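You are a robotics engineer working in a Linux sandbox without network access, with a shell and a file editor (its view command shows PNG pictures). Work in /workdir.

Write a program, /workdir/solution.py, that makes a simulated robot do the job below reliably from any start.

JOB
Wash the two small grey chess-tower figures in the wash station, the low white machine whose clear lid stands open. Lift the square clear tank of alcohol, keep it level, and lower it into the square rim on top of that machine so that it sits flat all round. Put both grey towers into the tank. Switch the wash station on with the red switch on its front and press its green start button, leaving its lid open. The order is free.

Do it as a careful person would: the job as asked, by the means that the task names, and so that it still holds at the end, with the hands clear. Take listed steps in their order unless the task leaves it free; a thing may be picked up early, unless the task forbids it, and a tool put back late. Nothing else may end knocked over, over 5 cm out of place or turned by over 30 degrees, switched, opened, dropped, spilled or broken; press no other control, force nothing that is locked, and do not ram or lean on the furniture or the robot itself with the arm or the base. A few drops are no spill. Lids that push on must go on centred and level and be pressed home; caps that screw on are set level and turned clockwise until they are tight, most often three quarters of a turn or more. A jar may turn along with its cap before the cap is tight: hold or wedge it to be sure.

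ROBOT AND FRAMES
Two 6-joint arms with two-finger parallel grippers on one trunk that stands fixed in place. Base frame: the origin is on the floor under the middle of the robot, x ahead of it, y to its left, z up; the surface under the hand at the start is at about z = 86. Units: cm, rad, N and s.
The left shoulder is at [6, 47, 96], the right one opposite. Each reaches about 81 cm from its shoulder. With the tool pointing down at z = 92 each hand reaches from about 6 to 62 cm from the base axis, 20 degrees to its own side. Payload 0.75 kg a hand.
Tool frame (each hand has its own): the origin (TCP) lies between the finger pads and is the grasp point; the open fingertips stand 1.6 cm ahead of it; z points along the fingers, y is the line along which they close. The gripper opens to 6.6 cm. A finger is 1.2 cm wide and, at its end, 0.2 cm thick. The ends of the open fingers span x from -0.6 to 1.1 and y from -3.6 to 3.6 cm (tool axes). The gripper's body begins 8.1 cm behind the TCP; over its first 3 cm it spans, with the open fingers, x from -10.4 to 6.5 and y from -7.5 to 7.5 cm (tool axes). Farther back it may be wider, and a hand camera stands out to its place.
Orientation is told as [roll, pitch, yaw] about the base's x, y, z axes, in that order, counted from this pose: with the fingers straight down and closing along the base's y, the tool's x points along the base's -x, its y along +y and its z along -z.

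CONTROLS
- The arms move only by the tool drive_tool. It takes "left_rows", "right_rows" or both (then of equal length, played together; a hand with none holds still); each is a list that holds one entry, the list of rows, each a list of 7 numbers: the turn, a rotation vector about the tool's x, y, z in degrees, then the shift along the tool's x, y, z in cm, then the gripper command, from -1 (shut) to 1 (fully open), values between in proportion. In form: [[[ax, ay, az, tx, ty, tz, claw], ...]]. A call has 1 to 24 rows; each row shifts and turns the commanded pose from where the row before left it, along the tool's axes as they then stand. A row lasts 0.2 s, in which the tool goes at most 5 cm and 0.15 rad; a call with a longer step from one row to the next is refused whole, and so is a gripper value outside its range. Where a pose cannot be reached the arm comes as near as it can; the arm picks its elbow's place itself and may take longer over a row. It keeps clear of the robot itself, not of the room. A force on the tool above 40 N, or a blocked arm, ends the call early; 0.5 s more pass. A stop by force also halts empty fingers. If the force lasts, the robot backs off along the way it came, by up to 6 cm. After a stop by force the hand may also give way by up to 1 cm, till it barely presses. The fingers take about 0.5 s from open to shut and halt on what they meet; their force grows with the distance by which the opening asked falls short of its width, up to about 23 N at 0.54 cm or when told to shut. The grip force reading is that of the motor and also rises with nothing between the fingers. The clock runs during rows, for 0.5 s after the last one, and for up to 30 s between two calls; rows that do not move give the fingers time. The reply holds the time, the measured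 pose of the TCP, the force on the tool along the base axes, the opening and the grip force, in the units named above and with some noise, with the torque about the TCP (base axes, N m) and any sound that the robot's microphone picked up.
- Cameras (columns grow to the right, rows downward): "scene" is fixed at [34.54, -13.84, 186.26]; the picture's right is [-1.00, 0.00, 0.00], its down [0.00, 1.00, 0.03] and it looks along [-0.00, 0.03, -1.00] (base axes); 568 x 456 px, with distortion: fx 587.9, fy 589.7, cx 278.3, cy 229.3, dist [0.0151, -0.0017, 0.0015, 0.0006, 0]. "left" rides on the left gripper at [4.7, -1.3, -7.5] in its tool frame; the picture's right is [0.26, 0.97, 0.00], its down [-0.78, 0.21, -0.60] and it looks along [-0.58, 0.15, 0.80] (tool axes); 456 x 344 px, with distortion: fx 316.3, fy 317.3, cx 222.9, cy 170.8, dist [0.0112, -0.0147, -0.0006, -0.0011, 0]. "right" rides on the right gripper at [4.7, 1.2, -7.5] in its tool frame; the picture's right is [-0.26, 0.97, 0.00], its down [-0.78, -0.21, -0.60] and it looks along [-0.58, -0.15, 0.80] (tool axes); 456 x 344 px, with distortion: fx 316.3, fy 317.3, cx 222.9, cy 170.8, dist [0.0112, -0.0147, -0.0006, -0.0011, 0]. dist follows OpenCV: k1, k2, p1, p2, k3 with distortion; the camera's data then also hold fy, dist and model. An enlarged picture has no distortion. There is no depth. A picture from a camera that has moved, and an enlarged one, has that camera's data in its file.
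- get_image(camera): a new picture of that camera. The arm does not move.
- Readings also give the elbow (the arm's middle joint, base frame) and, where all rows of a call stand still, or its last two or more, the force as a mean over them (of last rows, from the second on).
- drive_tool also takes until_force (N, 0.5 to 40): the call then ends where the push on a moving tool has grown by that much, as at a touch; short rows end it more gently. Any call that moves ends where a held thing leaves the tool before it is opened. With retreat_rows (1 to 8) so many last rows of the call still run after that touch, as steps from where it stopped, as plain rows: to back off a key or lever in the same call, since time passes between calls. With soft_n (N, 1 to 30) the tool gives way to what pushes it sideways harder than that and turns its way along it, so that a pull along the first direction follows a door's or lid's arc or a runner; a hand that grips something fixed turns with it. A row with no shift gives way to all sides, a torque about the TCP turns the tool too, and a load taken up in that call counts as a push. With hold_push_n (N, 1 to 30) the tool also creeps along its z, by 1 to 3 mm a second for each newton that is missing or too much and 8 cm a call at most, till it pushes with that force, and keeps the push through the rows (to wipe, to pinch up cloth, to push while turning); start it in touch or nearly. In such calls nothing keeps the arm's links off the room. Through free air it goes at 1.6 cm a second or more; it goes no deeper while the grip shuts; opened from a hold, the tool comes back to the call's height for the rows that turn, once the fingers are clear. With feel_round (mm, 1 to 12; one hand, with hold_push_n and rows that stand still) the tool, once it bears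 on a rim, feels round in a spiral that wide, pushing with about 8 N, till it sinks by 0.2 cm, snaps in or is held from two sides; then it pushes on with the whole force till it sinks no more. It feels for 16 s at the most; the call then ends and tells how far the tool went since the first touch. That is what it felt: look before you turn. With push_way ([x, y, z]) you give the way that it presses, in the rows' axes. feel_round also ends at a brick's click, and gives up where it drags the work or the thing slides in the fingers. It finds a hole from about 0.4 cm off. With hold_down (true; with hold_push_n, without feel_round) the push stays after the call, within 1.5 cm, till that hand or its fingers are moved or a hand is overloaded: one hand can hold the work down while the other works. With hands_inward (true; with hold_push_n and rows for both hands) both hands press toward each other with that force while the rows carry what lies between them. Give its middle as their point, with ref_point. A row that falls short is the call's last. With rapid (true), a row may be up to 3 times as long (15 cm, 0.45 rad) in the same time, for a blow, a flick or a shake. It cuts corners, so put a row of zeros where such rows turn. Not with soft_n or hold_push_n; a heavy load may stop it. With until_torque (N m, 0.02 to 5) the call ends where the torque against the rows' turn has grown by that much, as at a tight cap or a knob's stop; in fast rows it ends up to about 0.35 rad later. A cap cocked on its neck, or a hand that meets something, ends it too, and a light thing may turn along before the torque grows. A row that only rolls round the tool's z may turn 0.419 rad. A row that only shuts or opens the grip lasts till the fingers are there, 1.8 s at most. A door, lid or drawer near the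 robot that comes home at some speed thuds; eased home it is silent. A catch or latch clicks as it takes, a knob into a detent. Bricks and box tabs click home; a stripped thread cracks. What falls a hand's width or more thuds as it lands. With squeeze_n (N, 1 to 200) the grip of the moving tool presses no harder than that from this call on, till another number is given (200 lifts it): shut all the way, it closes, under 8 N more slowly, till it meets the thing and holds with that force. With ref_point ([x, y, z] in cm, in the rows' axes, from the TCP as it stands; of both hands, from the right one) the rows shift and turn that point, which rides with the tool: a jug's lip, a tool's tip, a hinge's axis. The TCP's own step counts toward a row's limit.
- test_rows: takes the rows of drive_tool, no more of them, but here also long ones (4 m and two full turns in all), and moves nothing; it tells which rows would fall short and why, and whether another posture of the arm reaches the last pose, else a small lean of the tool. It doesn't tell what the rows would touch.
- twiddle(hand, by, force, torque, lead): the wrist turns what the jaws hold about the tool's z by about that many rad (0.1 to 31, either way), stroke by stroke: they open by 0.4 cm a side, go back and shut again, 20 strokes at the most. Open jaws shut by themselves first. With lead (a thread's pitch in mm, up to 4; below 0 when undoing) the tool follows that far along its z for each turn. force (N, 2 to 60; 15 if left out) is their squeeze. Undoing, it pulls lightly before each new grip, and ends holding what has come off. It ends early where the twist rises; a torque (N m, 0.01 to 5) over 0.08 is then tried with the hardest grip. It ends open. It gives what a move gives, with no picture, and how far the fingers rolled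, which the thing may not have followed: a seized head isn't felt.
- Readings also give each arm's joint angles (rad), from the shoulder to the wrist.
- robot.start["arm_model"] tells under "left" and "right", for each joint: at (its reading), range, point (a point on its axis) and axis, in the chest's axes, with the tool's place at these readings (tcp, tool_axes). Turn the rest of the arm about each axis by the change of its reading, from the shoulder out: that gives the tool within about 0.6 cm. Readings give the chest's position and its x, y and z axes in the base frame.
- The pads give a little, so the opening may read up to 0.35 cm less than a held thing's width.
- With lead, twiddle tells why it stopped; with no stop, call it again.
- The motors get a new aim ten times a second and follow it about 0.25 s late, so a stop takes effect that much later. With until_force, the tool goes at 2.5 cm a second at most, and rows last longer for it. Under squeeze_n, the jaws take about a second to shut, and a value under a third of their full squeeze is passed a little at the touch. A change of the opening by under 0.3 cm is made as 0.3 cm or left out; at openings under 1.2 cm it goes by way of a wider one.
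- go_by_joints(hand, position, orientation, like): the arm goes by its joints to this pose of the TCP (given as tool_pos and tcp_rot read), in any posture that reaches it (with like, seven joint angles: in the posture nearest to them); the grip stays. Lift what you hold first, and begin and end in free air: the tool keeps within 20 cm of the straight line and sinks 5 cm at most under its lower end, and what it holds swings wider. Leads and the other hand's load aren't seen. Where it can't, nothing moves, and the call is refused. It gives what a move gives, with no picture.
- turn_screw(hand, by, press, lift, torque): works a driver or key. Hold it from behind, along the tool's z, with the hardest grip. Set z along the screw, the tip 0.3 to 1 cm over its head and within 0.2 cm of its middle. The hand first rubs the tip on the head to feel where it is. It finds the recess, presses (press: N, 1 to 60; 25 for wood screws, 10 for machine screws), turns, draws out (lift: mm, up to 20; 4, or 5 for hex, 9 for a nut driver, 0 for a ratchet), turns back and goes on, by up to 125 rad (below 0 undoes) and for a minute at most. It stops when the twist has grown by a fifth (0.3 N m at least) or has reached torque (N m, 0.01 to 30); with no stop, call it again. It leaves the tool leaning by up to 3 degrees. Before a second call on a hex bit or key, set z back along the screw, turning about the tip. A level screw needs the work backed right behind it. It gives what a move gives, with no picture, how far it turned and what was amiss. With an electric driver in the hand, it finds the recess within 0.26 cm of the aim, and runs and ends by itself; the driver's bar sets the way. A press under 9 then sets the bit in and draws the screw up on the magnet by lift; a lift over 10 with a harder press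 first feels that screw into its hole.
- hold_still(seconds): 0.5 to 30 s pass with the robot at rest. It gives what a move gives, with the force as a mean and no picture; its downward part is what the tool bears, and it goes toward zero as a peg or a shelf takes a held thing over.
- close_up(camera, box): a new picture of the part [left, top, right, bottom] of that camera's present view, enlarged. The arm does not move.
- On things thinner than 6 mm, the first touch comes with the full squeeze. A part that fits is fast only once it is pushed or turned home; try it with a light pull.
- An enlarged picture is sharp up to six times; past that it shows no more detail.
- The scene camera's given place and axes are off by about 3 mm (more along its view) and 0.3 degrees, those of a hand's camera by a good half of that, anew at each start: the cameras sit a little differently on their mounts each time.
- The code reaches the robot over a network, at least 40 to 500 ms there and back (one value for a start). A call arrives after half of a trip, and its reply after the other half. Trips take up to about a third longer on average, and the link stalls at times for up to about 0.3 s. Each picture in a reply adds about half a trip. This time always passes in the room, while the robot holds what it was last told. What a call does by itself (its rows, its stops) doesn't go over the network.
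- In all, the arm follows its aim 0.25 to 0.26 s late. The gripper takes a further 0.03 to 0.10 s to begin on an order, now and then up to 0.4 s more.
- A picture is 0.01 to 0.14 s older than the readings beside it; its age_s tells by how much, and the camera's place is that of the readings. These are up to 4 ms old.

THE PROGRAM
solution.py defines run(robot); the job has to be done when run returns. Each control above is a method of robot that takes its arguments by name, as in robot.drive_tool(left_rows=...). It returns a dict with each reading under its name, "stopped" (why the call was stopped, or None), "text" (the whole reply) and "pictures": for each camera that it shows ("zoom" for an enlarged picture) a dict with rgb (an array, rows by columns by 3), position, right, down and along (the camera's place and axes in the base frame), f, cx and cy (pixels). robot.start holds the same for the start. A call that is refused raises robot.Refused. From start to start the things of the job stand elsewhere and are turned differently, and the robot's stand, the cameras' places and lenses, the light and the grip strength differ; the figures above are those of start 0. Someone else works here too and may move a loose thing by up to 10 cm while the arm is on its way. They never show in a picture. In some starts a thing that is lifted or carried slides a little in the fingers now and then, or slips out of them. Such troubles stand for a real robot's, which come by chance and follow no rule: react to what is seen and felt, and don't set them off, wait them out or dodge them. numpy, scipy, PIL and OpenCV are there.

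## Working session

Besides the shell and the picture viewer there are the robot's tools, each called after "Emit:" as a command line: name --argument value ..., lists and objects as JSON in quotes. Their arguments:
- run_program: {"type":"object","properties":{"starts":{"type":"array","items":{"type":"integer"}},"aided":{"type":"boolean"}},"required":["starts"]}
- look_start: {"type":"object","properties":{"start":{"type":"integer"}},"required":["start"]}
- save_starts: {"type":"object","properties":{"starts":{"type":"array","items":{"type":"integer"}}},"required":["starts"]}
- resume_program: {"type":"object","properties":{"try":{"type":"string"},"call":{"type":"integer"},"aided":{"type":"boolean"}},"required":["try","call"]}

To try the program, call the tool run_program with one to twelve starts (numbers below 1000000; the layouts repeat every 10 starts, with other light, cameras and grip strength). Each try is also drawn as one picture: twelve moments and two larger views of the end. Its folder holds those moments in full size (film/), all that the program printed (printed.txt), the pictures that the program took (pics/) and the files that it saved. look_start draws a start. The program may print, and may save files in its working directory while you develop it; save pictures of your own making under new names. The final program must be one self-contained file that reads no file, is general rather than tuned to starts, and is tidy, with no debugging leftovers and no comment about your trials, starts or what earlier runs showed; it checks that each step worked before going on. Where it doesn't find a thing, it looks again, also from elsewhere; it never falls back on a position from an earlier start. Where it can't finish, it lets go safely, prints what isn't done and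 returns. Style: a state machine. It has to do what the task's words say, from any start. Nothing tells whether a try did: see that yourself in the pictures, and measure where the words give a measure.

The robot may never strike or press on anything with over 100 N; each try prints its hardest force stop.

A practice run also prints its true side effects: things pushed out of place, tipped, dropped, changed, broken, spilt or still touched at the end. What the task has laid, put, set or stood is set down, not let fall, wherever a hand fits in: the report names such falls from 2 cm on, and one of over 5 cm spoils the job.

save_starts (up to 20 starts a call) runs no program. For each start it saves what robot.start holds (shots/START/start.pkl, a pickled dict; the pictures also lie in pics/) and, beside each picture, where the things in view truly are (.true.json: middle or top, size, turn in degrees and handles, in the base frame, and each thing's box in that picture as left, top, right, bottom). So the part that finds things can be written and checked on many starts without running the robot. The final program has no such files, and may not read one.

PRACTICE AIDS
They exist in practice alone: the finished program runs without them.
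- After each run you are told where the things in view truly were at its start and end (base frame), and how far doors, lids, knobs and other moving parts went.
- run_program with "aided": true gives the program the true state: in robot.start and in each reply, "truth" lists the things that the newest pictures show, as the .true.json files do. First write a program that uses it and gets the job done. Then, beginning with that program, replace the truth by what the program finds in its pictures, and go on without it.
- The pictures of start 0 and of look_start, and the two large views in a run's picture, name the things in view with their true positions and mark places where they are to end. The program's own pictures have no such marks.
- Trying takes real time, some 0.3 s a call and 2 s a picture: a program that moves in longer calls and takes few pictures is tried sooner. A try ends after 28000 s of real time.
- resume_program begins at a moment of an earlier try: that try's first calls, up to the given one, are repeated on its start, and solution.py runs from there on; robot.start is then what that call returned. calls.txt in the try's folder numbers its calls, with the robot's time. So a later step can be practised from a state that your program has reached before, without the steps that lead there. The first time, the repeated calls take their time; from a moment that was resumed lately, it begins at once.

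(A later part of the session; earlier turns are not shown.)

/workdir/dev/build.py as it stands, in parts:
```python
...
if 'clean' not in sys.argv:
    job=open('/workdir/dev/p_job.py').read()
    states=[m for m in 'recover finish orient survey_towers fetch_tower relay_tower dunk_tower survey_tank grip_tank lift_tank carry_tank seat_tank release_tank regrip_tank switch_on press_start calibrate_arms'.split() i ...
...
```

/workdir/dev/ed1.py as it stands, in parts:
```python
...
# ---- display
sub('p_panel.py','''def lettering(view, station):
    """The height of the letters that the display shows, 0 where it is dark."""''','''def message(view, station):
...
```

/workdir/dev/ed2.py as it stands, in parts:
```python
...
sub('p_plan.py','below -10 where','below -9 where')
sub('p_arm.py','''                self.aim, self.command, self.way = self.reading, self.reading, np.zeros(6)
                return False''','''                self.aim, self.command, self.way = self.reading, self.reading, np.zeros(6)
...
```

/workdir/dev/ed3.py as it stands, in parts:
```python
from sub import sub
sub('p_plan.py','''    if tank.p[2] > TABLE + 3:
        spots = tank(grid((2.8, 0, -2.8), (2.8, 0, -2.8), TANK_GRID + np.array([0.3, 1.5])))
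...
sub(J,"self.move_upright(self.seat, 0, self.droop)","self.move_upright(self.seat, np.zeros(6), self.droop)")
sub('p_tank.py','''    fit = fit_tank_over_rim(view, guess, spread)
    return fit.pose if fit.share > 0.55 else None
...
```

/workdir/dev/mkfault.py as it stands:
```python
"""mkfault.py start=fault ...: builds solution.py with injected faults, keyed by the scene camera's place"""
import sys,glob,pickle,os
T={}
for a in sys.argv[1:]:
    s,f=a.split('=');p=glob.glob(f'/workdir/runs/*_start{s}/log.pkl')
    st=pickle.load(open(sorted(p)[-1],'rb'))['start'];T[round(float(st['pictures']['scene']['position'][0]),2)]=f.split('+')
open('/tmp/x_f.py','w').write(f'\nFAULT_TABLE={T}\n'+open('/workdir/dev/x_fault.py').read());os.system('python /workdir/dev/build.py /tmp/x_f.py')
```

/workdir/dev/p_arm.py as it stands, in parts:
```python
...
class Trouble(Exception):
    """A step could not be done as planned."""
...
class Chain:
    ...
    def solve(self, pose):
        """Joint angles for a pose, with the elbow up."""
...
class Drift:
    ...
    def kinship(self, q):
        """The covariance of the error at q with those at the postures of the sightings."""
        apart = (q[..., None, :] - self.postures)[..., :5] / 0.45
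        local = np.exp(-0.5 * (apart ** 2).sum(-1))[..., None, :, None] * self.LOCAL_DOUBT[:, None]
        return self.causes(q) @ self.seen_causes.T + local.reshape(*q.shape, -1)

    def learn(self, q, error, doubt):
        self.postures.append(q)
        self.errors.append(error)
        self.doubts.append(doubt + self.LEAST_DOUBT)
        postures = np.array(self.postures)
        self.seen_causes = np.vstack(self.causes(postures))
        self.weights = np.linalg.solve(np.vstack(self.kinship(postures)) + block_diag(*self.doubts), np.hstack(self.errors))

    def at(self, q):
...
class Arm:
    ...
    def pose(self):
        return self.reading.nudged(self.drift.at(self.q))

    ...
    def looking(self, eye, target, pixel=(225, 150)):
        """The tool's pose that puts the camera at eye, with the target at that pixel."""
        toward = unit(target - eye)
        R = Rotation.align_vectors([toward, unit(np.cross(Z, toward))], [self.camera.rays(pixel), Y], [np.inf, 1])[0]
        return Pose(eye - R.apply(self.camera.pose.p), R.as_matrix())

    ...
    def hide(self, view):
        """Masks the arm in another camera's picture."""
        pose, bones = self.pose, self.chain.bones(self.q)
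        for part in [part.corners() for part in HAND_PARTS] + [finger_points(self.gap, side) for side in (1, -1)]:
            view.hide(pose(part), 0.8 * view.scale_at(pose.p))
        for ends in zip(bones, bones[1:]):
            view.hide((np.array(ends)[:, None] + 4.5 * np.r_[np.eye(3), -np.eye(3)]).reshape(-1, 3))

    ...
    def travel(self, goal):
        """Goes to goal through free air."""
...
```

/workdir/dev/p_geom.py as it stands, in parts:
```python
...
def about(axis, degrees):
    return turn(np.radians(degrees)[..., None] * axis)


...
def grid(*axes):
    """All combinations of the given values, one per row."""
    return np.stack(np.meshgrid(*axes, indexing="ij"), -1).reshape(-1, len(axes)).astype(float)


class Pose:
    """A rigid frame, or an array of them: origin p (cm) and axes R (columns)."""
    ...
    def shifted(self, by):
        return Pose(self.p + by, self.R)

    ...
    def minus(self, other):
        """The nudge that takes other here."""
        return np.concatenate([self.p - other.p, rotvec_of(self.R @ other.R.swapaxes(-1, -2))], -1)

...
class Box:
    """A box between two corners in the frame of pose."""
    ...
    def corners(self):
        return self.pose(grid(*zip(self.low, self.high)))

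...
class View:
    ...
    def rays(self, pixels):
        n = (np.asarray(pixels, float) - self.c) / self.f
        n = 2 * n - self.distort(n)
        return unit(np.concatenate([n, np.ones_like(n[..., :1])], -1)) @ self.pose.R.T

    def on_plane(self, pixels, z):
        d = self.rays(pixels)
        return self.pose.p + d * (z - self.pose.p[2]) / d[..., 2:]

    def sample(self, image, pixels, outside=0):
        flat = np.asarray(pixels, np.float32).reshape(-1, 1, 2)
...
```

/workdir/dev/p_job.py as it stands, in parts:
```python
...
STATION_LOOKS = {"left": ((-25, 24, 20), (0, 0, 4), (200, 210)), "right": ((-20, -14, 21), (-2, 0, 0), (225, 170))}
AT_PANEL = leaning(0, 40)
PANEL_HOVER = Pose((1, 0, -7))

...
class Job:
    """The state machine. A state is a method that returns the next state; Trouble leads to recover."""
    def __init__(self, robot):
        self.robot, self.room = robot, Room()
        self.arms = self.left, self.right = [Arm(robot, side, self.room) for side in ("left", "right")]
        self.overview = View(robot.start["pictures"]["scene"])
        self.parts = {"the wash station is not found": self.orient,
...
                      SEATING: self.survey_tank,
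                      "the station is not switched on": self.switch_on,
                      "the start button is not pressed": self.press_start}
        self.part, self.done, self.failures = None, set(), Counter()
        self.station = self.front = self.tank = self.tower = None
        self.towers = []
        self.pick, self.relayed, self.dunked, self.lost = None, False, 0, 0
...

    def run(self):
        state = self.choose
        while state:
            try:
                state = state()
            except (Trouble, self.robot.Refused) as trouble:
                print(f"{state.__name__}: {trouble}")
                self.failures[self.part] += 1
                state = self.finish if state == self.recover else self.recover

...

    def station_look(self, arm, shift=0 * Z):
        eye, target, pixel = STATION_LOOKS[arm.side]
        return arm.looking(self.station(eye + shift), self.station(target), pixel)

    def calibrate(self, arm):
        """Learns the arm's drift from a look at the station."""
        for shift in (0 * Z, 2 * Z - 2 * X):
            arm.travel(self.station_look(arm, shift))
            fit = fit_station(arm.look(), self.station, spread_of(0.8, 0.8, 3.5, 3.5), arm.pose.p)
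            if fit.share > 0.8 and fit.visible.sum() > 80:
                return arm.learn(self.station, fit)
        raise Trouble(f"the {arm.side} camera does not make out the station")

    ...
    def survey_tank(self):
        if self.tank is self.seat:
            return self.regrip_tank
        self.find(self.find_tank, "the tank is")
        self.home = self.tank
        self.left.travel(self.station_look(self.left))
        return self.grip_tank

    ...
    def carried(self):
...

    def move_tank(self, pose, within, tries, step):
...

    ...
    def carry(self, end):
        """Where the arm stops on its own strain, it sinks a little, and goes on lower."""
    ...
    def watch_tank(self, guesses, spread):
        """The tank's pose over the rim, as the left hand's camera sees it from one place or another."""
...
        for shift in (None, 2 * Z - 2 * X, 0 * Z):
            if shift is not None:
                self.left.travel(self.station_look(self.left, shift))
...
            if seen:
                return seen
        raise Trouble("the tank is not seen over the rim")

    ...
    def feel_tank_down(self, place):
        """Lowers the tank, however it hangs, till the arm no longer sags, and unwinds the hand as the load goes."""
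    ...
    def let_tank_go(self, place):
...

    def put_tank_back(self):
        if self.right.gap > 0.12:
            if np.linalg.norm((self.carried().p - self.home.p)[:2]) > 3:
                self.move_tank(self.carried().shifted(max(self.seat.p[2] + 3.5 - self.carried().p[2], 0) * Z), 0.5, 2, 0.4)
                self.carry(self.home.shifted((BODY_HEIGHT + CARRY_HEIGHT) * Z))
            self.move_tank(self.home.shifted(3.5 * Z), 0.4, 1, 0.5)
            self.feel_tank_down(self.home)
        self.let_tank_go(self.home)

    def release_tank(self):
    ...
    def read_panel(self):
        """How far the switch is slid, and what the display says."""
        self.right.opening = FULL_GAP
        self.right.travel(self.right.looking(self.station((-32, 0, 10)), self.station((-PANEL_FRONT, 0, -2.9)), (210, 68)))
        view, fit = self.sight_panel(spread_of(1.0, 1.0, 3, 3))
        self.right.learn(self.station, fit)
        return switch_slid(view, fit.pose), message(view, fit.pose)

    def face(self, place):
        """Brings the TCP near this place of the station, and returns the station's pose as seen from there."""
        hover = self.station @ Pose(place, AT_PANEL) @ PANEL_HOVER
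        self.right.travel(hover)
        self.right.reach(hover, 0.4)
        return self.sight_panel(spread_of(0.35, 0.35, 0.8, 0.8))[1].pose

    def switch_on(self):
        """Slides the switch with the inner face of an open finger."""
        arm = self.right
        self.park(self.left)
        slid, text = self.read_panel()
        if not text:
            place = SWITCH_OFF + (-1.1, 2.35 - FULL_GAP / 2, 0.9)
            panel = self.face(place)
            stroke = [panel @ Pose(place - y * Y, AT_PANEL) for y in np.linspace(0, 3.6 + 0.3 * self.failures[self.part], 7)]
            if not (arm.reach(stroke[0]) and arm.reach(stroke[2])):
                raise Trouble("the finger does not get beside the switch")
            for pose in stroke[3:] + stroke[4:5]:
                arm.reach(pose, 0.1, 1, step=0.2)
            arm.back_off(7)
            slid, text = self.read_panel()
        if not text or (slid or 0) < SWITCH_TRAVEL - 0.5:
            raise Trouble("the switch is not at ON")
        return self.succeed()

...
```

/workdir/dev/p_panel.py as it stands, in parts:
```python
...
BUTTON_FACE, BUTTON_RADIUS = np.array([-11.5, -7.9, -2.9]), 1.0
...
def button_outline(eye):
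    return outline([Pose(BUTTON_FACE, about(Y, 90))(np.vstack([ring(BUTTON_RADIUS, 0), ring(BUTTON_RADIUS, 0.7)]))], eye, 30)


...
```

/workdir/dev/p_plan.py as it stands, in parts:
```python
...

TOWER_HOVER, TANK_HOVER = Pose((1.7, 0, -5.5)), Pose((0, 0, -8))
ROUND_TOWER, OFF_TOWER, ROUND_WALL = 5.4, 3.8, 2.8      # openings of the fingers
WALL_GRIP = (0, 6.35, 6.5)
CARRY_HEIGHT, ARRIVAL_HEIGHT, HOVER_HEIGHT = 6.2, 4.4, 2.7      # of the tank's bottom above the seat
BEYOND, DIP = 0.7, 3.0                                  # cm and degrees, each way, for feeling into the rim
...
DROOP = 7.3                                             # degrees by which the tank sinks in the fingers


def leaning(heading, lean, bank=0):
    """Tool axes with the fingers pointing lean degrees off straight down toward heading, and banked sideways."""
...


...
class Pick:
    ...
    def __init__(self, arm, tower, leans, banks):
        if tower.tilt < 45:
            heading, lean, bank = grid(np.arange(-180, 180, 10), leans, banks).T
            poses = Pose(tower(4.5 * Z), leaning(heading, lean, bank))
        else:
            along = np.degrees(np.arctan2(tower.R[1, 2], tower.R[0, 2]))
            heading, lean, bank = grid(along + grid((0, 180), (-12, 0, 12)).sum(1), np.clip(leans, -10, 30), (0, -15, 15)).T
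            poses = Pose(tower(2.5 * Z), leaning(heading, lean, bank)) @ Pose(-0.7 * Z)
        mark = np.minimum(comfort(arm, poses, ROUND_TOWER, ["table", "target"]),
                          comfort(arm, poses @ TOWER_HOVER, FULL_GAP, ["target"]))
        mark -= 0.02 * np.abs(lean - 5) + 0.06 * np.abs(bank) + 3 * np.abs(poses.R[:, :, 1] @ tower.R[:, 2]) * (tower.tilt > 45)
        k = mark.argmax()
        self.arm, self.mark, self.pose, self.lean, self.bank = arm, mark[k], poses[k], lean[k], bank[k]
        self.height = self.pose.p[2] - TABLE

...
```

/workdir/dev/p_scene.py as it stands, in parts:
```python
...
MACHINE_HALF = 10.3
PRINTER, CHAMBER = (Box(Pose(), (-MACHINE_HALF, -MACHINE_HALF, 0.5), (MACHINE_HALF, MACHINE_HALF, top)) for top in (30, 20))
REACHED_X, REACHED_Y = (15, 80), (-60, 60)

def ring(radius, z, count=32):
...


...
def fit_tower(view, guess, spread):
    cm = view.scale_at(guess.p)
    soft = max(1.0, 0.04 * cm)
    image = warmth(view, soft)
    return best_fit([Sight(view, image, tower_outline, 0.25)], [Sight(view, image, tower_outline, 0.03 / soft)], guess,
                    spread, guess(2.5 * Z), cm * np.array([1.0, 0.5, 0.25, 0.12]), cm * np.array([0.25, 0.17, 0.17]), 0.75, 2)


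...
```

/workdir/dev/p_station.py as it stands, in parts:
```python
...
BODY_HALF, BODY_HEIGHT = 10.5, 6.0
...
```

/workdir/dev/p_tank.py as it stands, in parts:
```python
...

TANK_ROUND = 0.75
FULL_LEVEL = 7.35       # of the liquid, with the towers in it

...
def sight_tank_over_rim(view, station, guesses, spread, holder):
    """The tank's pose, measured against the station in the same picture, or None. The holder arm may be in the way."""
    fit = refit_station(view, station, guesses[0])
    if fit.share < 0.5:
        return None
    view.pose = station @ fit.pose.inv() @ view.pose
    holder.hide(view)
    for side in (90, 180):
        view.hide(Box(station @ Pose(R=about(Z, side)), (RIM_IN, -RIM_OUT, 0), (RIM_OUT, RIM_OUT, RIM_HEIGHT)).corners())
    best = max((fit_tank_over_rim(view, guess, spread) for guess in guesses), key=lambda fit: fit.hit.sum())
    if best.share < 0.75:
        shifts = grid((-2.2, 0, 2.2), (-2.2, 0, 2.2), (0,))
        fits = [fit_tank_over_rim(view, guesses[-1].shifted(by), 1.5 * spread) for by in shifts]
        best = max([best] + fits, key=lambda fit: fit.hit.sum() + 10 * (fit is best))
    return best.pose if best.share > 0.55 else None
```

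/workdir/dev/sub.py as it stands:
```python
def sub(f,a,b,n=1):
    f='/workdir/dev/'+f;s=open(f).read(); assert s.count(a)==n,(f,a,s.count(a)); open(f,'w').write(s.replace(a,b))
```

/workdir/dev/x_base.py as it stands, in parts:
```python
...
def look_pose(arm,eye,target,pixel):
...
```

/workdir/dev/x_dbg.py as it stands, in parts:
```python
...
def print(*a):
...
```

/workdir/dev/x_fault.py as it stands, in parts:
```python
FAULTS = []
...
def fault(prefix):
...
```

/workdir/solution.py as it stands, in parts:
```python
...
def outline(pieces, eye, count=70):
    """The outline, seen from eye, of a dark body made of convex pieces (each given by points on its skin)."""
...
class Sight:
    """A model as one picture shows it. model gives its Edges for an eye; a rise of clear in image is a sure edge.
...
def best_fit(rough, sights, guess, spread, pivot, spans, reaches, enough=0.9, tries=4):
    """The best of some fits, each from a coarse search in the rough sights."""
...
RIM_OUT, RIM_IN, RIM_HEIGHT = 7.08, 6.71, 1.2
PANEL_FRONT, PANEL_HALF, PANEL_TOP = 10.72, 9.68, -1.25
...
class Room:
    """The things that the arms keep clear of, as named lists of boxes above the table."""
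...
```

```bash
cd /workdir/dev; cat > ed4.py <<'E'
from sub import sub
J='p_job.py'
s=open('p_head.py').read()
open('p_head.py','w').write('''"""Washes the two tower figures in the wash station.

The state machine (Job) goes through these parts; each is checked, and tried again where it went wrong:

    orient          find the station, its neighbours, the tank and the towers; calibrate each arm on the station
    survey_towers   fetch_tower, then dunk_tower (right hand) or relay_tower (left hand), till both are in the tank
    survey_tank     grip_tank, lift_tank, carry_tank, seat_tank, release_tank; regrip_tank if it sits askew
    switch_on       slide the red switch and read the display
    press_start     press the green button till it clicks

The towers go in while the tank stands on the table, where the hand reaches down into it with ease.
Lengths are in cm; poses are in the base frame unless told otherwise.
"""
'''+s)
sub('p_geom.py','''    def on_plane(self, pixels, z):
        d = self.rays(pixels)
        return self.pose.p + d * (z - self.pose.p[2]) / d[..., 2:]

''','')
sub('p_arm.py','''        self.weights = np.linalg.solve(np.vstack(self.kinship(postures)) + block_diag(*self.doubts), np.hstack(self.errors))
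''','''        covariance = np.vstack(self.kinship(postures)) + block_diag(*self.doubts)
        self.weights = np.linalg.solve(covariance, np.hstack(self.errors))
''')
sub(J,'''                self.move_tank(self.carried().shifted(max(self.seat.p[2] + 3.5 - self.carried().p[2], 0) * Z), 0.5, 2, 0.4)
''','''                rise = max(self.seat.p[2] + 3.5 - self.carried().p[2], 0)
                self.move_tank(self.carried().shifted(rise * Z), 0.5, 2, 0.4)
''')
sub(J,'''        self.right.travel(self.right.looking(self.station((-32, 0, 10)), self.station((-PANEL_FRONT, 0, -2.9)), (210, 68)))
''','''        self.right.travel(self.look_pose(self.right, PANEL_LOOK))
''')
sub(J,'''AT_PANEL = leaning(0, 40)
''','''PANEL_LOOK = ((-32, 0, 10), (-PANEL_FRONT, 0, -2.9), (210, 68))
AT_PANEL = leaning(0, 40)
''')
sub(J,'''    def station_look(self, arm, shift=0 * Z):
        eye, target, pixel = STATION_LOOKS[arm.side]
        return arm.looking(self.station(eye + shift), self.station(target), pixel)
''','''    def look_pose(self, arm, look, shift=0 * Z):
        """look: the eye and the target in the station's frame, and the target's pixel."""
        eye, target, pixel = look
        return arm.looking(self.station(eye + shift), self.station(target), pixel)

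    def face_station(self, arm, shift=0 * Z):
        arm.travel(self.look_pose(arm, STATION_LOOKS[arm.side], shift))
''')
s=open(J).read()
s=s.replace("arm.travel(self.station_look(arm, shift))","self.face_station(arm, shift)").replace("self.left.travel(self.station_look(self.left))","self.face_station(self.left)").replace("self.left.travel(self.station_look(self.left, shift))","self.face_station(self.left, shift)")
s=s.replace("def face(self, place)","def face_control(self, place)").replace("self.face(place)","self.face_control(place)")
s=s.replace("except (Trouble, self.robot.Refused) as trouble","except self.troubles as trouble")
open(J,'w').write(s)
sub(J,'''        self.robot, self.room = robot, Room()
''','''        self.robot, self.room = robot, Room()
        self.troubles = (Trouble, robot.Refused, ValueError, IndexError)    # the last two from pictures that fit nothing
''')
sub(J,'''            stroke = [panel @ Pose(place - y * Y, AT_PANEL) for y in np.linspace(0, 3.6 + 0.3 * self.failures[self.part], 7)]
''','''            length = 3.6 + 0.3 * self.failures[self.part]
            stroke = [panel @ Pose(place - y * Y, AT_PANEL) for y in np.linspace(0, length, 7)]
''')
sub('p_panel.py','''    return outline([Pose(BUTTON_FACE, about(Y, 90))(np.vstack([ring(BUTTON_RADIUS, 0), ring(BUTTON_RADIUS, 0.7)]))], eye, 30)
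''','''    cap = np.vstack([ring(BUTTON_RADIUS, 0), ring(BUTTON_RADIUS, 0.7)])
    return outline([Pose(BUTTON_FACE, about(Y, 90))(cap)], eye, 30)
''')
sub('p_plan.py','''            heading, lean, bank = grid(along + grid((0, 180), (-12, 0, 12)).sum(1), np.clip(leans, -10, 30), (0, -15, 15)).T
''','''            headings = along + grid((0, 180), (-12, 0, 12)).sum(1)
            heading, lean, bank = grid(headings, np.clip(leans, -10, 30), (0, -15, 15)).T
''')
sub('p_plan.py','''        mark -= 0.02 * np.abs(lean - 5) + 0.06 * np.abs(bank) + 3 * np.abs(poses.R[:, :, 1] @ tower.R[:, 2]) * (tower.tilt > 45)
''','''        askew = np.abs(poses.R[:, :, 1] @ tower.R[:, 2]) * (tower.tilt > 45)
        mark -= 0.02 * np.abs(lean - 5) + 0.06 * np.abs(bank) + 3 * askew
''')
sub('p_scene.py','''PRINTER, CHAMBER = (Box(Pose(), (-MACHINE_HALF, -MACHINE_HALF, 0.5), (MACHINE_HALF, MACHINE_HALF, top)) for top in (30, 20))
''','''PRINTER = Box(Pose(), (-MACHINE_HALF, -MACHINE_HALF, 0.5), (MACHINE_HALF, MACHINE_HALF, 30))
CHAMBER = Box(Pose(), PRINTER.low, (MACHINE_HALF, MACHINE_HALF, 20))
''')
sub('p_scene.py','''    return best_fit([Sight(view, image, tower_outline, 0.25)], [Sight(view, image, tower_outline, 0.03 / soft)], guess,
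                    spread, guess(2.5 * Z), cm * np.array([1.0, 0.5, 0.25, 0.12]), cm * np.array([0.25, 0.17, 0.17]), 0.75, 2)
''','''    rough, fine = [Sight(view, image, tower_outline, 0.25)], [Sight(view, image, tower_outline, 0.03 / soft)]
    spans, reaches = cm * np.array([1.0, 0.5, 0.25, 0.12]), cm * np.array([0.25, 0.17, 0.17])
    return best_fit(rough, fine, guess, spread, guess(2.5 * Z), spans, reaches, 0.75, 2)
''')
sub('p_tank.py','''    for side in (90, 180):
        view.hide(Box(station @ Pose(R=about(Z, side)), (RIM_IN, -RIM_OUT, 0), (RIM_OUT, RIM_OUT, RIM_HEIGHT)).corners())
''','''    for near_side in (90, 180):
        view.hide(station(RIM_WALL.corners() @ about(Z, near_side).T))
''')
sub('p_tank.py','''TANK_ROUND = 0.75
''','''RIM_WALL = Box(Pose(), (RIM_IN, -RIM_OUT, 0), (RIM_OUT, RIM_OUT, RIM_HEIGHT))
TANK_ROUND = 0.75
''')
sub('p_plan.py','''TOWER_HOVER, TANK_HOVER = Pose((1.7, 0, -5.5)), Pose((0, 0, -8))
ROUND_TOWER, OFF_TOWER, ROUND_WALL = 5.4, 3.8, 2.8      # openings of the fingers
WALL_GRIP = (0, 6.35, 6.5)
CARRY_HEIGHT, ARRIVAL_HEIGHT, HOVER_HEIGHT = 6.2, 4.4, 2.7      # of the tank's bottom above the seat
BEYOND, DIP = 0.7, 3.0                                  # cm and degrees, each way, for feeling into the rim
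SAG = 3.0                                               # cm by which the arm gives under the tank
DROOP = 7.3                                             # degrees by which the tank sinks in the fingers
''','''TOWER_HOVER, TANK_HOVER = Pose((1.7, 0, -5.5)), Pose((0, 0, -8))    # from the grasp, in the tool's axes
ROUND_TOWER, OFF_TOWER, ROUND_WALL = 5.4, 3.8, 2.8                  # openings of the fingers
WALL_GRIP = (0, 6.35, 6.5)                                          # the TCP in the tank's frame
CARRY_HEIGHT, ARRIVAL_HEIGHT, HOVER_HEIGHT = 6.2, 4.4, 2.7          # of the tank's bottom above the seat
BEYOND, DIP = 0.7, 3.0                                              # cm and degrees, for feeling into the rim
SAG = 3.0                                                           # cm by which the arm gives under the tank
DROOP = 7.3                                                         # degrees by which the tank tips in the fingers
''')
sub(J,'''        self.part, self.done, self.failures = None, set(), Counter()
        self.station = self.front = self.tank = self.tower = None
        self.towers = []
        self.pick, self.relayed, self.dunked, self.lost = None, False, 0, 0
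        self.home = self.seat = self.grip = self.hold = self.droop = self.sag = self.gap_limit = None
''','''        self.part, self.done, self.failures = None, set(), Counter()
        self.station = self.tank = self.front = None    # poses, and the table's front edge
        self.towers, self.tower = [], None              # those on the table, and the one to fetch
        self.pick, self.relayed = None, False           # the grasp in which a tower is held; passed on once
        self.dunked, self.lost = 0, 0                   # towers set into the tank; towers that slipped near it
        self.home = self.seat = self.grip = None        # where the tank comes from and goes to, and its grasp
        self.hold = None                                # the tank's pose in the tool's frame while it is held
        self.droop = self.sag = self.gap_limit = None   # how the grip and the arm give under it
''')
E
python ed4.py; awk 'length>120{print FILENAME":"FNR": "$0}' p_*.py; python build.py clean; sed -n '/^class Job/,/^    # -------- looking/p' ../solution.py; sed -n '/    # -------- the tank$/,/    # -------- the controls/p' ../solution.py
```

```text
p_job.py:24:         self.troubles = (Trouble, robot.Refused, ValueError, IndexError)    # the last two from pictures that fit nothing
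1774 lines
class Job:
    """The state machine. A state is a method that returns the next state; Trouble leads to recover."""

    def __init__(self, robot):
        self.robot, self.room = robot, Room()
        self.troubles = (Trouble, robot.Refused, ValueError, IndexError)    # the last two from pictures that fit nothing
        self.arms = self.left, self.right = [Arm(robot, side, self.room) for side in ("left", "right")]
        self.overview = View(robot.start["pictures"]["scene"])
        self.parts = {"the wash station is not found": self.orient,
                      LOADING: self.survey_towers,
                      SEATING: self.survey_tank,
                      "the station is not switched on": self.switch_on,
                      "the start button is not pressed": self.press_start}
        self.part, self.done, self.failures = None, set(), Counter()
        self.station = self.tank = self.front = None    # poses, and the table's front edge
        self.towers, self.tower = [], None              # those on the table, and the one to fetch
        self.pick, self.relayed = None, False           # the grasp in which a tower is held; passed on once
        self.dunked, self.lost = 0, 0                   # towers set into the tank; towers that slipped near it
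        self.home = self.seat = self.grip = None        # where the tank comes from and goes to, and its grasp
        self.hold = None                                # the tank's pose in the tool's frame while it is held
        self.droop = self.sag = self.gap_limit = None   # how the grip and the arm give under it

    def run(self):
        state = self.choose
        while state:
            try:
                state = state()
            except self.troubles as trouble:
                print(f"{state.__name__}: {trouble}")
                self.failures[self.part] += 1
                state = self.finish if state == self.recover else self.recover

    # -------- states that steer

    def choose(self):
        for self.part, state in self.parts.items():
            if self.part not in self.done:
                if self.failures[self.part] < ATTEMPTS:
                    return state
                if state in (self.orient, self.switch_on):
                    break
        return self.finish

    def succeed(self):
        self.done.add(self.part)
        return self.choose

    def recover(self):
        """Puts back what a hand holds and clears the hands."""
        if self.pick:
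            self.set_tower_down(self.pick.pose, 4, ROUND_TOWER)
        if self.hold:
            self.put_tank_back()
        self.park()
        return self.choose

    def finish(self):
        for arm in self.arms:
            try:
                if len(arm.load):
                    down = -Z * self.room.height_above(arm.pose(arm.load))
                    if self.hold:
                        place = Pose(self.carried().p + down, about(Z, self.carried().yaw))
                        self.feel_tank_down(place)
                        self.let_tank_go(place)
                    else:
                        arm.push(down, 0.5)
                        self.let_go(arm, OFF_TOWER, 8 * Z)
                self.park(arm)
            except self.troubles as trouble:
                print(f"finish: {trouble}")
        undone = [part for part in self.parts if part not in self.done]
        print("Not done: " + "; ".join(undone) + "." if undone else "The job is done.")

    # -------- looking
    # -------- the tank

    def survey_tank(self):
        if self.tank is self.seat:
            return self.regrip_tank
        self.find(self.find_tank, "the tank is")
        self.home = self.tank
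        self.face_station(self.left)
        return self.grip_tank

    def grip_tank(self):
        self.grip, self.seat = plan_wall_grip(self.right, self.tank, self.station)
        self.right.opening = FULL_GAP
        self.hover_over_tank(self.tank @ self.grip @ TANK_HOVER)
        self.pinch_wall(self.tank)
        self.check_tank()
        return self.lift_tank

    def regrip_tank(self):
        """Takes the tank again where it stands askew on the rim."""
        self.park(self.right)
        self.face_station(self.left)
        tank = self.watch_loose_tank()
        self.right.travel(tank @ self.grip @ TANK_HOVER)
        self.right.reach(tank @ self.grip @ TANK_HOVER, 0.3)
        self.pinch_wall(tank)
        return self.seat_tank if self.lift_off_rim() else self.release_tank

    def pinch_wall(self, tank):
        arm = self.right
        arm.opening = ROUND_WALL
        if not arm.reach(tank @ self.grip):
            raise Trouble("the fingers do not get round the tank's wall")
        arm.set_fingers(0)
        if not 0.12 < arm.gap < 0.45:
            self.let_go(arm, ROUND_WALL, -8 * arm.pose.R[:, 2])
            raise Trouble("the tank's wall is not between the fingers")
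        held = arm.pose.inv() @ tank
        self.droop = Pose(R=about(X, DROOP * np.sign(held.p[1])))
        self.set_hold(self.droop @ held)
        self.gap_limit = arm.gap + 0.155
        self.room.things.update(tank=[], washing=[])

    def set_hold(self, hold):
        self.hold, self.right.load = hold, hold(TANK.corners())

    def carried(self):
        return self.right.pose @ self.hold

    def move_tank(self, pose, within, tries, step):
        self.right.reach(pose @ self.hold.inv(), within, tries, step=step, degrees=1.0)

    def holds_tank(self):
        """A tank that has slid down pries the fingers farther apart."""
        return 0.12 < self.right.gap < self.gap_limit + 0.02 * self.failures[SEATING]

    def lift_tank(self):
        for height, tries in zip(np.linspace(4, BODY_HEIGHT + CARRY_HEIGHT, 4), (1, 1, 1, 3)):
            self.move_tank(self.home.shifted(height * Z), 0.5, tries, 0.4)
            if not self.holds_tank():
                raise Trouble("the tank slid in the fingers")
            self.gap_limit = min(self.gap_limit, self.right.gap + 0.045)
        return self.carry_tank

    def carry(self, end):
        """Where the arm stops on its own strain, it sinks a little, and goes on lower."""
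        arm = self.right
        for sunk in (0, 1.0, 1.6):
            way = plan_carry(self.room, self.carried(), end.shifted(-sunk * Z)) @ self.hold.inv()
            way = way.nudged(-arm.drift.at(arm.posture(way)))
            arrived = arm.drive(list(way[1:].nudged(arm.aim.minus(way[0]))))
            if arm.gap < 0.12:
                raise Trouble("the tank left the fingers")
            if arrived:
                return
        raise Trouble("the tank did not get to its place")

    def beyond_seat(self, height):
        """The tank a little beyond the seat, with the corner that is nearest to the arm dipped."""
        axes = self.station.R
        return self.seat.nudged(np.r_[axes @ (BEYOND, BEYOND, height), axes @ np.radians([DIP, -DIP, 0])])

    def carry_tank(self):
        self.carry(self.beyond_seat(ARRIVAL_HEIGHT).shifted(self.station.R @ (-1, -1, 0)))
        return self.seat_tank

    def watch_tank(self, guesses, spread):
        """The tank's pose over the rim, as the left hand's camera sees it from one place or another."""
        around = self.station(grid((-9.5, 9.5), (-9.5, 9.5), (0, guesses[0].p[2] - self.station.p[2] + 9)))
        for shift in (None, 2 * Z - 2 * X, 0 * Z):
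            if shift is not None:
                self.face_station(self.left, shift)
            seen = sight_tank_over_rim(self.left.look(around), self.station, guesses, spread, self.right)
            if seen:
                return seen
        raise Trouble("the tank is not seen over the rim")

    def watch_loose_tank(self):
        return self.watch_tank([self.seat], spread_of(0.5, 0.6, 2.5, 2))

    def measure_hold(self, spread, slides):
        """How the tank hangs in the fingers, where it may have slid down by about one of the slides.
        A tilt toward the camera hardly shows, so that part of the sighting is mostly left out."""
        seen = self.watch_tank([self.carried().shifted(-slide * Z) for slide in slides], spread)
        across = unit(np.cross(Z, seen.p - self.left.pose.p))
        unsure = across * (across @ seen.minus(self.carried())[3:])
        self.set_hold(self.right.pose.inv() @ seen.nudged(np.r_[0, 0, 0, -0.75 * unsure], seen(5 * Z)))

    def seated(self, within):
        """Tells whether all corners of the tank's bottom are inside the rim, and within this height of the seat."""
        off = self.seat.inv() @ self.watch_loose_tank()
        return np.abs(off.p[:2]).max() < 0.55 and off(square(TANK_HALF, 0, 1))[:, 2].max() < within

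    def seat_tank(self):
        """Dips one corner into the rim, draws it into the rim's corner, and lets the tank down."""
        arm = self.right
        for _ in range(3):
            self.measure_hold(spread_of(0.5, 1.0, 2, 2), (0, 2.5))
            self.move_tank(self.beyond_seat(HOVER_HEIGHT), 0.3, 3, 0.4)
            self.measure_hold(spread_of(0.3, 0.3, 1, 1), (0,))
            self.move_tank(self.beyond_seat(HOVER_HEIGHT), 0.25, 2, 0.3)
            self.sag = np.r_[SAG * Z, arm.aim.minus(arm.reading)[3:]]
            self.move_tank(self.beyond_seat(0.8), 0.3, 1, 0.2)
            arm.push(self.station.R @ (-1, -1, 0) * (BEYOND + 0.3), 0.15)
            self.move_upright(self.seat, np.zeros(6), self.droop)
            if self.seated(1.05) or not self.lift_off_rim():
                return self.release_tank
        raise Trouble("the tank does not go into the rim")

    def move_upright(self, place, lead, droop=Pose()):
        """One move, to the height and the tilt of the place. The arm is too near its stretch here to overshoot."""
        arm = self.right
        aim = (place @ self.hold.inv() @ droop).nudged(lead - arm.drift.at(arm.q))
        return arm.push(aim.minus(arm.aim) * [0, 0, 1, 1, 1, 1], 0.25, 1.0)

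    def lift_off_rim(self):
        """Tells whether the tank came free; if not, it is let down again."""
        if self.move_upright(self.beyond_seat(HOVER_HEIGHT), self.sag) and self.holds_tank():
            return True
        self.feel_tank_down(self.seat)
        return False

    def feel_tank_down(self, place):
        """Lowers the tank, however it hangs, till the arm no longer sags, and unwinds the hand as the load goes."""
        arm = self.right
        rest = (place @ self.hold.inv() @ self.droop).nudged(-arm.drift.at(arm.q))
        borne = 0
        while borne < 1:
            borne = 1 if arm.aim.p[2] < rest.p[2] else np.clip(1 + (arm.reading.p[2] - arm.aim.p[2]) / 1.2, 0, 1)
            if not arm.push(np.r_[-0.7 * Z * (borne < 1), borne * rest.minus(arm.aim)[3:]], 0.35, 1.5):
                break

    def let_tank_go(self, place):
        self.hold = None
        self.let_go(self.right, ROUND_WALL, -8 * self.right.pose.R[:, 2])
        self.place_tank(place)

    def put_tank_back(self):
        if self.right.gap > 0.12:
            if np.linalg.norm((self.carried().p - self.home.p)[:2]) > 3:
                rise = max(self.seat.p[2] + 3.5 - self.carried().p[2], 0)
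                self.move_tank(self.carried().shifted(rise * Z), 0.5, 2, 0.4)
                self.carry(self.home.shifted((BODY_HEIGHT + CARRY_HEIGHT) * Z))
            self.move_tank(self.home.shifted(3.5 * Z), 0.4, 1, 0.5)
            self.feel_tank_down(self.home)
        self.let_tank_go(self.home)

    def release_tank(self):
        self.let_tank_go(self.seat)
        self.park(self.right)
        if not self.seated(0.75):
            raise Trouble("the tank sits on the rim's edge")
        self.park()
        if self.lost and self.tower_left_behind():
            self.done.discard(LOADING)
            self.failures[LOADING] = ATTEMPTS
        return self.succeed()

    def tower_left_behind(self):
        """One that fell beside the tank may have been hidden by it."""
        view = self.overhead()
        self.room.hide(view, "station", "machines")
        return self.find_loose_towers(self.overhead, view, 0)

    # -------- the controls
```

```bash
cd /workdir/dev; python - <<'E'
from sub import sub
J='p_job.py'
sub(J,"IndexError)    # the last two from pictures that fit nothing","IndexError)    # the last two: a picture that fits nothing")
sub(J,'''        self.droop = self.sag = self.gap_limit = None   # how the grip and the arm give under it
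''','''        self.droop = self.gap_limit = None              # how the grip gives under it
        self.sag = np.r_[SAG * Z, 0, 0, 0]              # how the arm gives under it, over the seat
''')
sub(J,"            self.sag = np.r_[SAG * Z, arm.aim.minus(arm.reading)[3:]]\n","            self.sag[3:] = arm.aim.minus(arm.reading)[3:]\n")
a=open(J).read();i=a.index('    def put_tank_back(');j=a.index('    def release_tank(')
sub(J,a[i:j],'''    def tank_near(self, place):
        return np.linalg.norm((self.carried().p - place.p)[:2]) < 4

    def put_tank_back(self):
        """Onto the table where it stood, unless it is over the rim and does not come free of it."""
        held, place = self.right.gap > 0.12, self.home
        if held and not self.tank_near(self.home):
            rise = max(self.seat.p[2] + 3.5 - self.carried().p[2], 0)
            self.move_tank(self.carried().shifted(rise * Z), 0.5, 2, 0.4)
        if self.tank_near(self.seat) and not (held and self.carried().p[2] > self.seat.p[2] + 2.3):
            place = self.seat
        elif held:
            if not self.tank_near(self.home):
                self.carry(self.home.shifted((BODY_HEIGHT + CARRY_HEIGHT) * Z))
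            self.move_tank(self.home.shifted(3.5 * Z), 0.4, 1, 0.5)
        if held:
            self.feel_tank_down(place)
        self.let_tank_go(place)

''')
open('x_fault.py','a').write('''
_wt = Job.watch_tank
WATCHED = [0]
def watch_tank(s, g, sp):
    WATCHED[0] += 1
    if 'blind%d' % WATCHED[0] in FAULTS: print('injected blind', WATCHED[0]); raise Trouble('blind')
    return _wt(s, g, sp)
Job.watch_tank = watch_tank
_ht = Job.holds_tank
def holds_tank(s):
    f = fault('alarm')
    if f and s.carried().p[2] > 93: FAULTS.remove(f); return False
    return _ht(s)
Job.holds_tank = holds_tank
''')
E
awk 'length>120{print FILENAME":"FNR": "$0}' p_*.py; python mkfault.py 4=blind1+alarm 21=blind3
```

```text
1942 lines
```

Emit:
run_program --starts '[4,21]' --aided true

```text
start 4: the program ran to its end; ended at 399 s after 191 calls; force stops 2, the hardest at 40 N; side effects: none; picture: runs/024_start4/film.png
truly, at the start (base frame, cm): wash tank middle [47.0, -29.0, 91.0], turned 180.0 degrees; wash station tank seat top [51.0, -8.0, 92.0], turned -90.0 degrees; sticky tower figure middle [31.9, -3.3, 88.6], turned -113.0 degrees; washed tower figure middle [51.8, 8.5, 88.6], turned 52.0 degrees; wash station power switch middle [39.4, 0.4, 89.1], slid to 0.0 (shut 0.0, open 1.4); wash station start button middle [39.8, -15.9, 89.1], slid to -0.0 (shut 0.0, open 0.3); uv chamber start button middle [39.1, 21.6, 89.1], slid to -0.0 (shut 0.0, open 0.3); uv chamber lid middle [49.9, 30.0, 101.7], turned to -0.0 degrees (shut 0.0, open 92.0); wash station middle [51.0, -8.0, 89.6], turned -90.0 degrees; resin printer power switch middle [39.1, -42.1, 89.1], slid to 0.0 (shut 0.0, open 1.4); resin printer lid middle [50.9, -50.5, 108.3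], turned to -0.0 degrees (shut 0.0, open 92.0); uv chamber middle [50.0, 30.0, 96.0], turned -90.0 degrees; wash station lid middle [68.8, -8.0, 102.9], turned to 92.0 degrees (shut 0.0, open 92.0); uv chamber power switch middle [38.7, 38.9, 89.1], slid to 0.0 (shut 0.0, open 1.4)
truly, at the end (base frame, cm): wash tank middle [50.8, -8.2, 97.0], turned -90.0 degrees; sticky tower figure middle [50.8, -11.0, 97.2], turned -134.0 degrees; washed tower figure middle [51.1, -5.7, 97.2], turned 38.0 degrees; wash station power switch middle [39.4, -1.0, 89.1], slid to 1.39 (shut 0.0, open 1.4); wash station start button middle [39.8, -15.9, 89.1], slid to -0.0 (shut 0.0, open 0.3); uv chamber power switch middle [38.7, 38.9, 89.1], slid to 0.0 (shut 0.0, open 1.4); resin printer power switch middle [39.1, -42.1, 89.1], slid to 0.0 (shut 0.0, open 1.4); uv chamber lid middle [49.9, 30.0, 101.7], turned to -0.0 degrees (shut 0.0, open 92.0); uv chamber start button middle [39.1, 21.6, 89.1], slid to -0.0 (shut 0.0, open 0.3); resin printer lid middle [50.9, -50.5, 108.3], turned to -0.0 degrees (shut 0.0, open 92.0); uv chamber middle [50.0, 30.0, 96.0], turned -90.0 degrees; resin printer middle [51.0, -55.0, 101.0], turned -90.0 degrees
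truly, parts that move: wash station power switch slides from 0 (shut) to 14 (open) mm: 0 at the start, 0 to 13.9 on the way, 13.9 at the end; wash station start button slides from 0 (shut) to 3 (open) mm: -0 at the start, -0 to 3 on the way, -0 at the end; uv chamber start button slides from 0 (shut) to 3 (open) mm: -0 at the start, -0 to -0 on the way, -0 at the end; uv chamber lid turns from 0 (shut) to 92 (open) degrees: -0 at the start, -0 to -0 on the way, -0 at the end; resin printer power switch slides from 0 (shut) to 14 (open) mm: 0 at the start, 0 to 0 on the way, 0 at the end; resin printer lid turns from 0 (shut) to 92 (open) degrees: -0 at the start, -0 to -0 on the way, -0 at the end; wash station lid turns from 0 (shut) to 92 (open) degrees: 92 at the start, 92 to 92 on the way, 92 at the end; uv chamber power switch slides from 0 (shut) to 14 (open) mm: 0 at the start, 0 to 0 on the way, 0 at the end
faults ['blind1', 'alarm']
lift_tank: the tank slid in the fingers
injected blind 1
seat_tank: blind
! 106 recover stopped in row 6 (right hand): the force on the tool passed its limit at 40 N (the readings are from after the stop); the commanded pose is now the measured
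! 152 seat_tank stopped in row 14 (right hand): the force on the tool passed its limit at 40 N (the readings are from after the stop); the commanded pose is now the measu
The job is done.
t 399.3 calls 191 pics 54 cpu 66

start 21: the program ran to its end; ended at 617 s after 261 calls; force stops 1, the hardest at 40 N; side effects: none; picture: runs/024_start21/film.png
truly, at the start (base frame, cm): wash tank middle [47.0, -29.0, 91.0], turned -180.0 degrees; wash station tank seat top [51.0, -8.0, 92.0], turned -90.0 degrees; sticky tower figure middle [34.6, 5.7, 88.6], turned 50.0 degrees; washed tower figure middle [48.7, 15.4, 88.6], turned 1.0 degrees; wash station power switch middle [39.4, 0.4, 89.1], slid to 0.0 (shut 0.0, open 1.4); wash station start button middle [39.8, -15.9, 89.1], slid to -0.0 (shut 0.0, open 0.3); uv chamber start button middle [39.1, 21.6, 89.1], slid to -0.0 (shut 0.0, open 0.3); resin printer power switch middle [39.1, -42.1, 89.1], slid to 0.0 (shut 0.0, open 1.4); uv chamber lid middle [49.8, 30.0, 101.7], turned to -0.0 degrees (shut 0.0, open 92.0); resin printer lid middle [50.9, -50.5, 108.3], turned to -0.0 degrees (shut 0.0, open 92.0); wash station middle [51.0, -8.0, 89.6], turned -90.0 degrees; uv chamber middle [50.0, 30.0, 96.0], turned -90.0 degrees; uv chamber power switch middle [38.6, 38.9, 89.1], slid to 0.0 (shut 0.0, open 1.4); wash station lid middle [68.8, -8.0, 102.9], turned to 92.0 degrees (shut 0.0, open 92.0)
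truly, at the end (base frame, cm): wash tank middle [50.8, -8.1, 97.0], turned -90.0 degrees; wash station tank seat top [51.0, -8.0, 92.0], turned -90.0 degrees; sticky tower figure middle [36.9, -1.8, 88.6], turned 52.0 degrees; washed tower figure middle [47.2, -3.7, 97.2], turned -155.0 degrees; wash station power switch middle [39.4, -1.0, 89.1], slid to 1.4 (shut 0.0, open 1.4); wash station start button middle [39.8, -15.9, 89.1], slid to -0.0 (shut 0.0, open 0.3); resin printer power switch middle [39.1, -42.1, 89.1], slid to 0.0 (shut 0.0, open 1.4); uv chamber lid middle [49.8, 30.0, 101.7], turned to -0.0 degrees (shut 0.0, open 92.0); uv chamber start button middle [39.1, 21.6, 89.1], slid to -0.0 (shut 0.0, open 0.3); resin printer lid middle [50.9, -50.5, 108.3], turned to -0.0 degrees (shut 0.0, open 92.0); uv chamber middle [50.0, 30.0, 96.0], turned -90.0 degrees; resin printer middle [51.0, -55.0, 101.0], turned -90.0 degrees
truly, parts that move: wash station power switch slides from 0 (shut) to 14 (open) mm: 0 at the start, 0 to 14 on the way, 14 at the end; wash station start button slides from 0 (shut) to 3 (open) mm: -0 at the start, -0 to -0 on the way, -0 at the end; uv chamber start button slides from 0 (shut) to 3 (open) mm: -0 at the start, -0 to -0 on the way, -0 at the end; resin printer power switch slides from 0 (shut) to 14 (open) mm: 0 at the start, 0 to 0 on the way, 0 at the end; uv chamber lid turns from 0 (shut) to 92 (open) degrees: -0 at the start, -0 to -0 on the way, -0 at the end; resin printer lid turns from 0 (shut) to 92 (open) degrees: -0 at the start, -0 to -0 on the way, -0 at the end; uv chamber power switch slides from 0 (shut) to 14 (open) mm: 0 at the start, 0 to 0 on the way, 0 at the end; wash station lid turns from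 0 (shut) to 92 (open) degrees: 92 at the start, 92 to 92 on the way, 92 at the end
faults ['blind3']
fetch_tower: the tower is not where it was
survey_towers: the tank or a tower is not in sight
survey_towers: the tank or a tower is not in sight
survey_towers: the tank or a tower is not in sight
survey_towers: the tank or a tower is not in sight
survey_towers: the tank or a tower is not in sight
injected blind 3
seat_tank: blind
! 178 recover stopped in row 19 (right hand): the force on the tool passed its limit at 40 N (the readings are from after the stop); the commanded pose is now the measure
switch_on: the switch is not at ON
switch_on: the switch is not at ON
t 616.9 calls 261 pics 120 cpu 202
```

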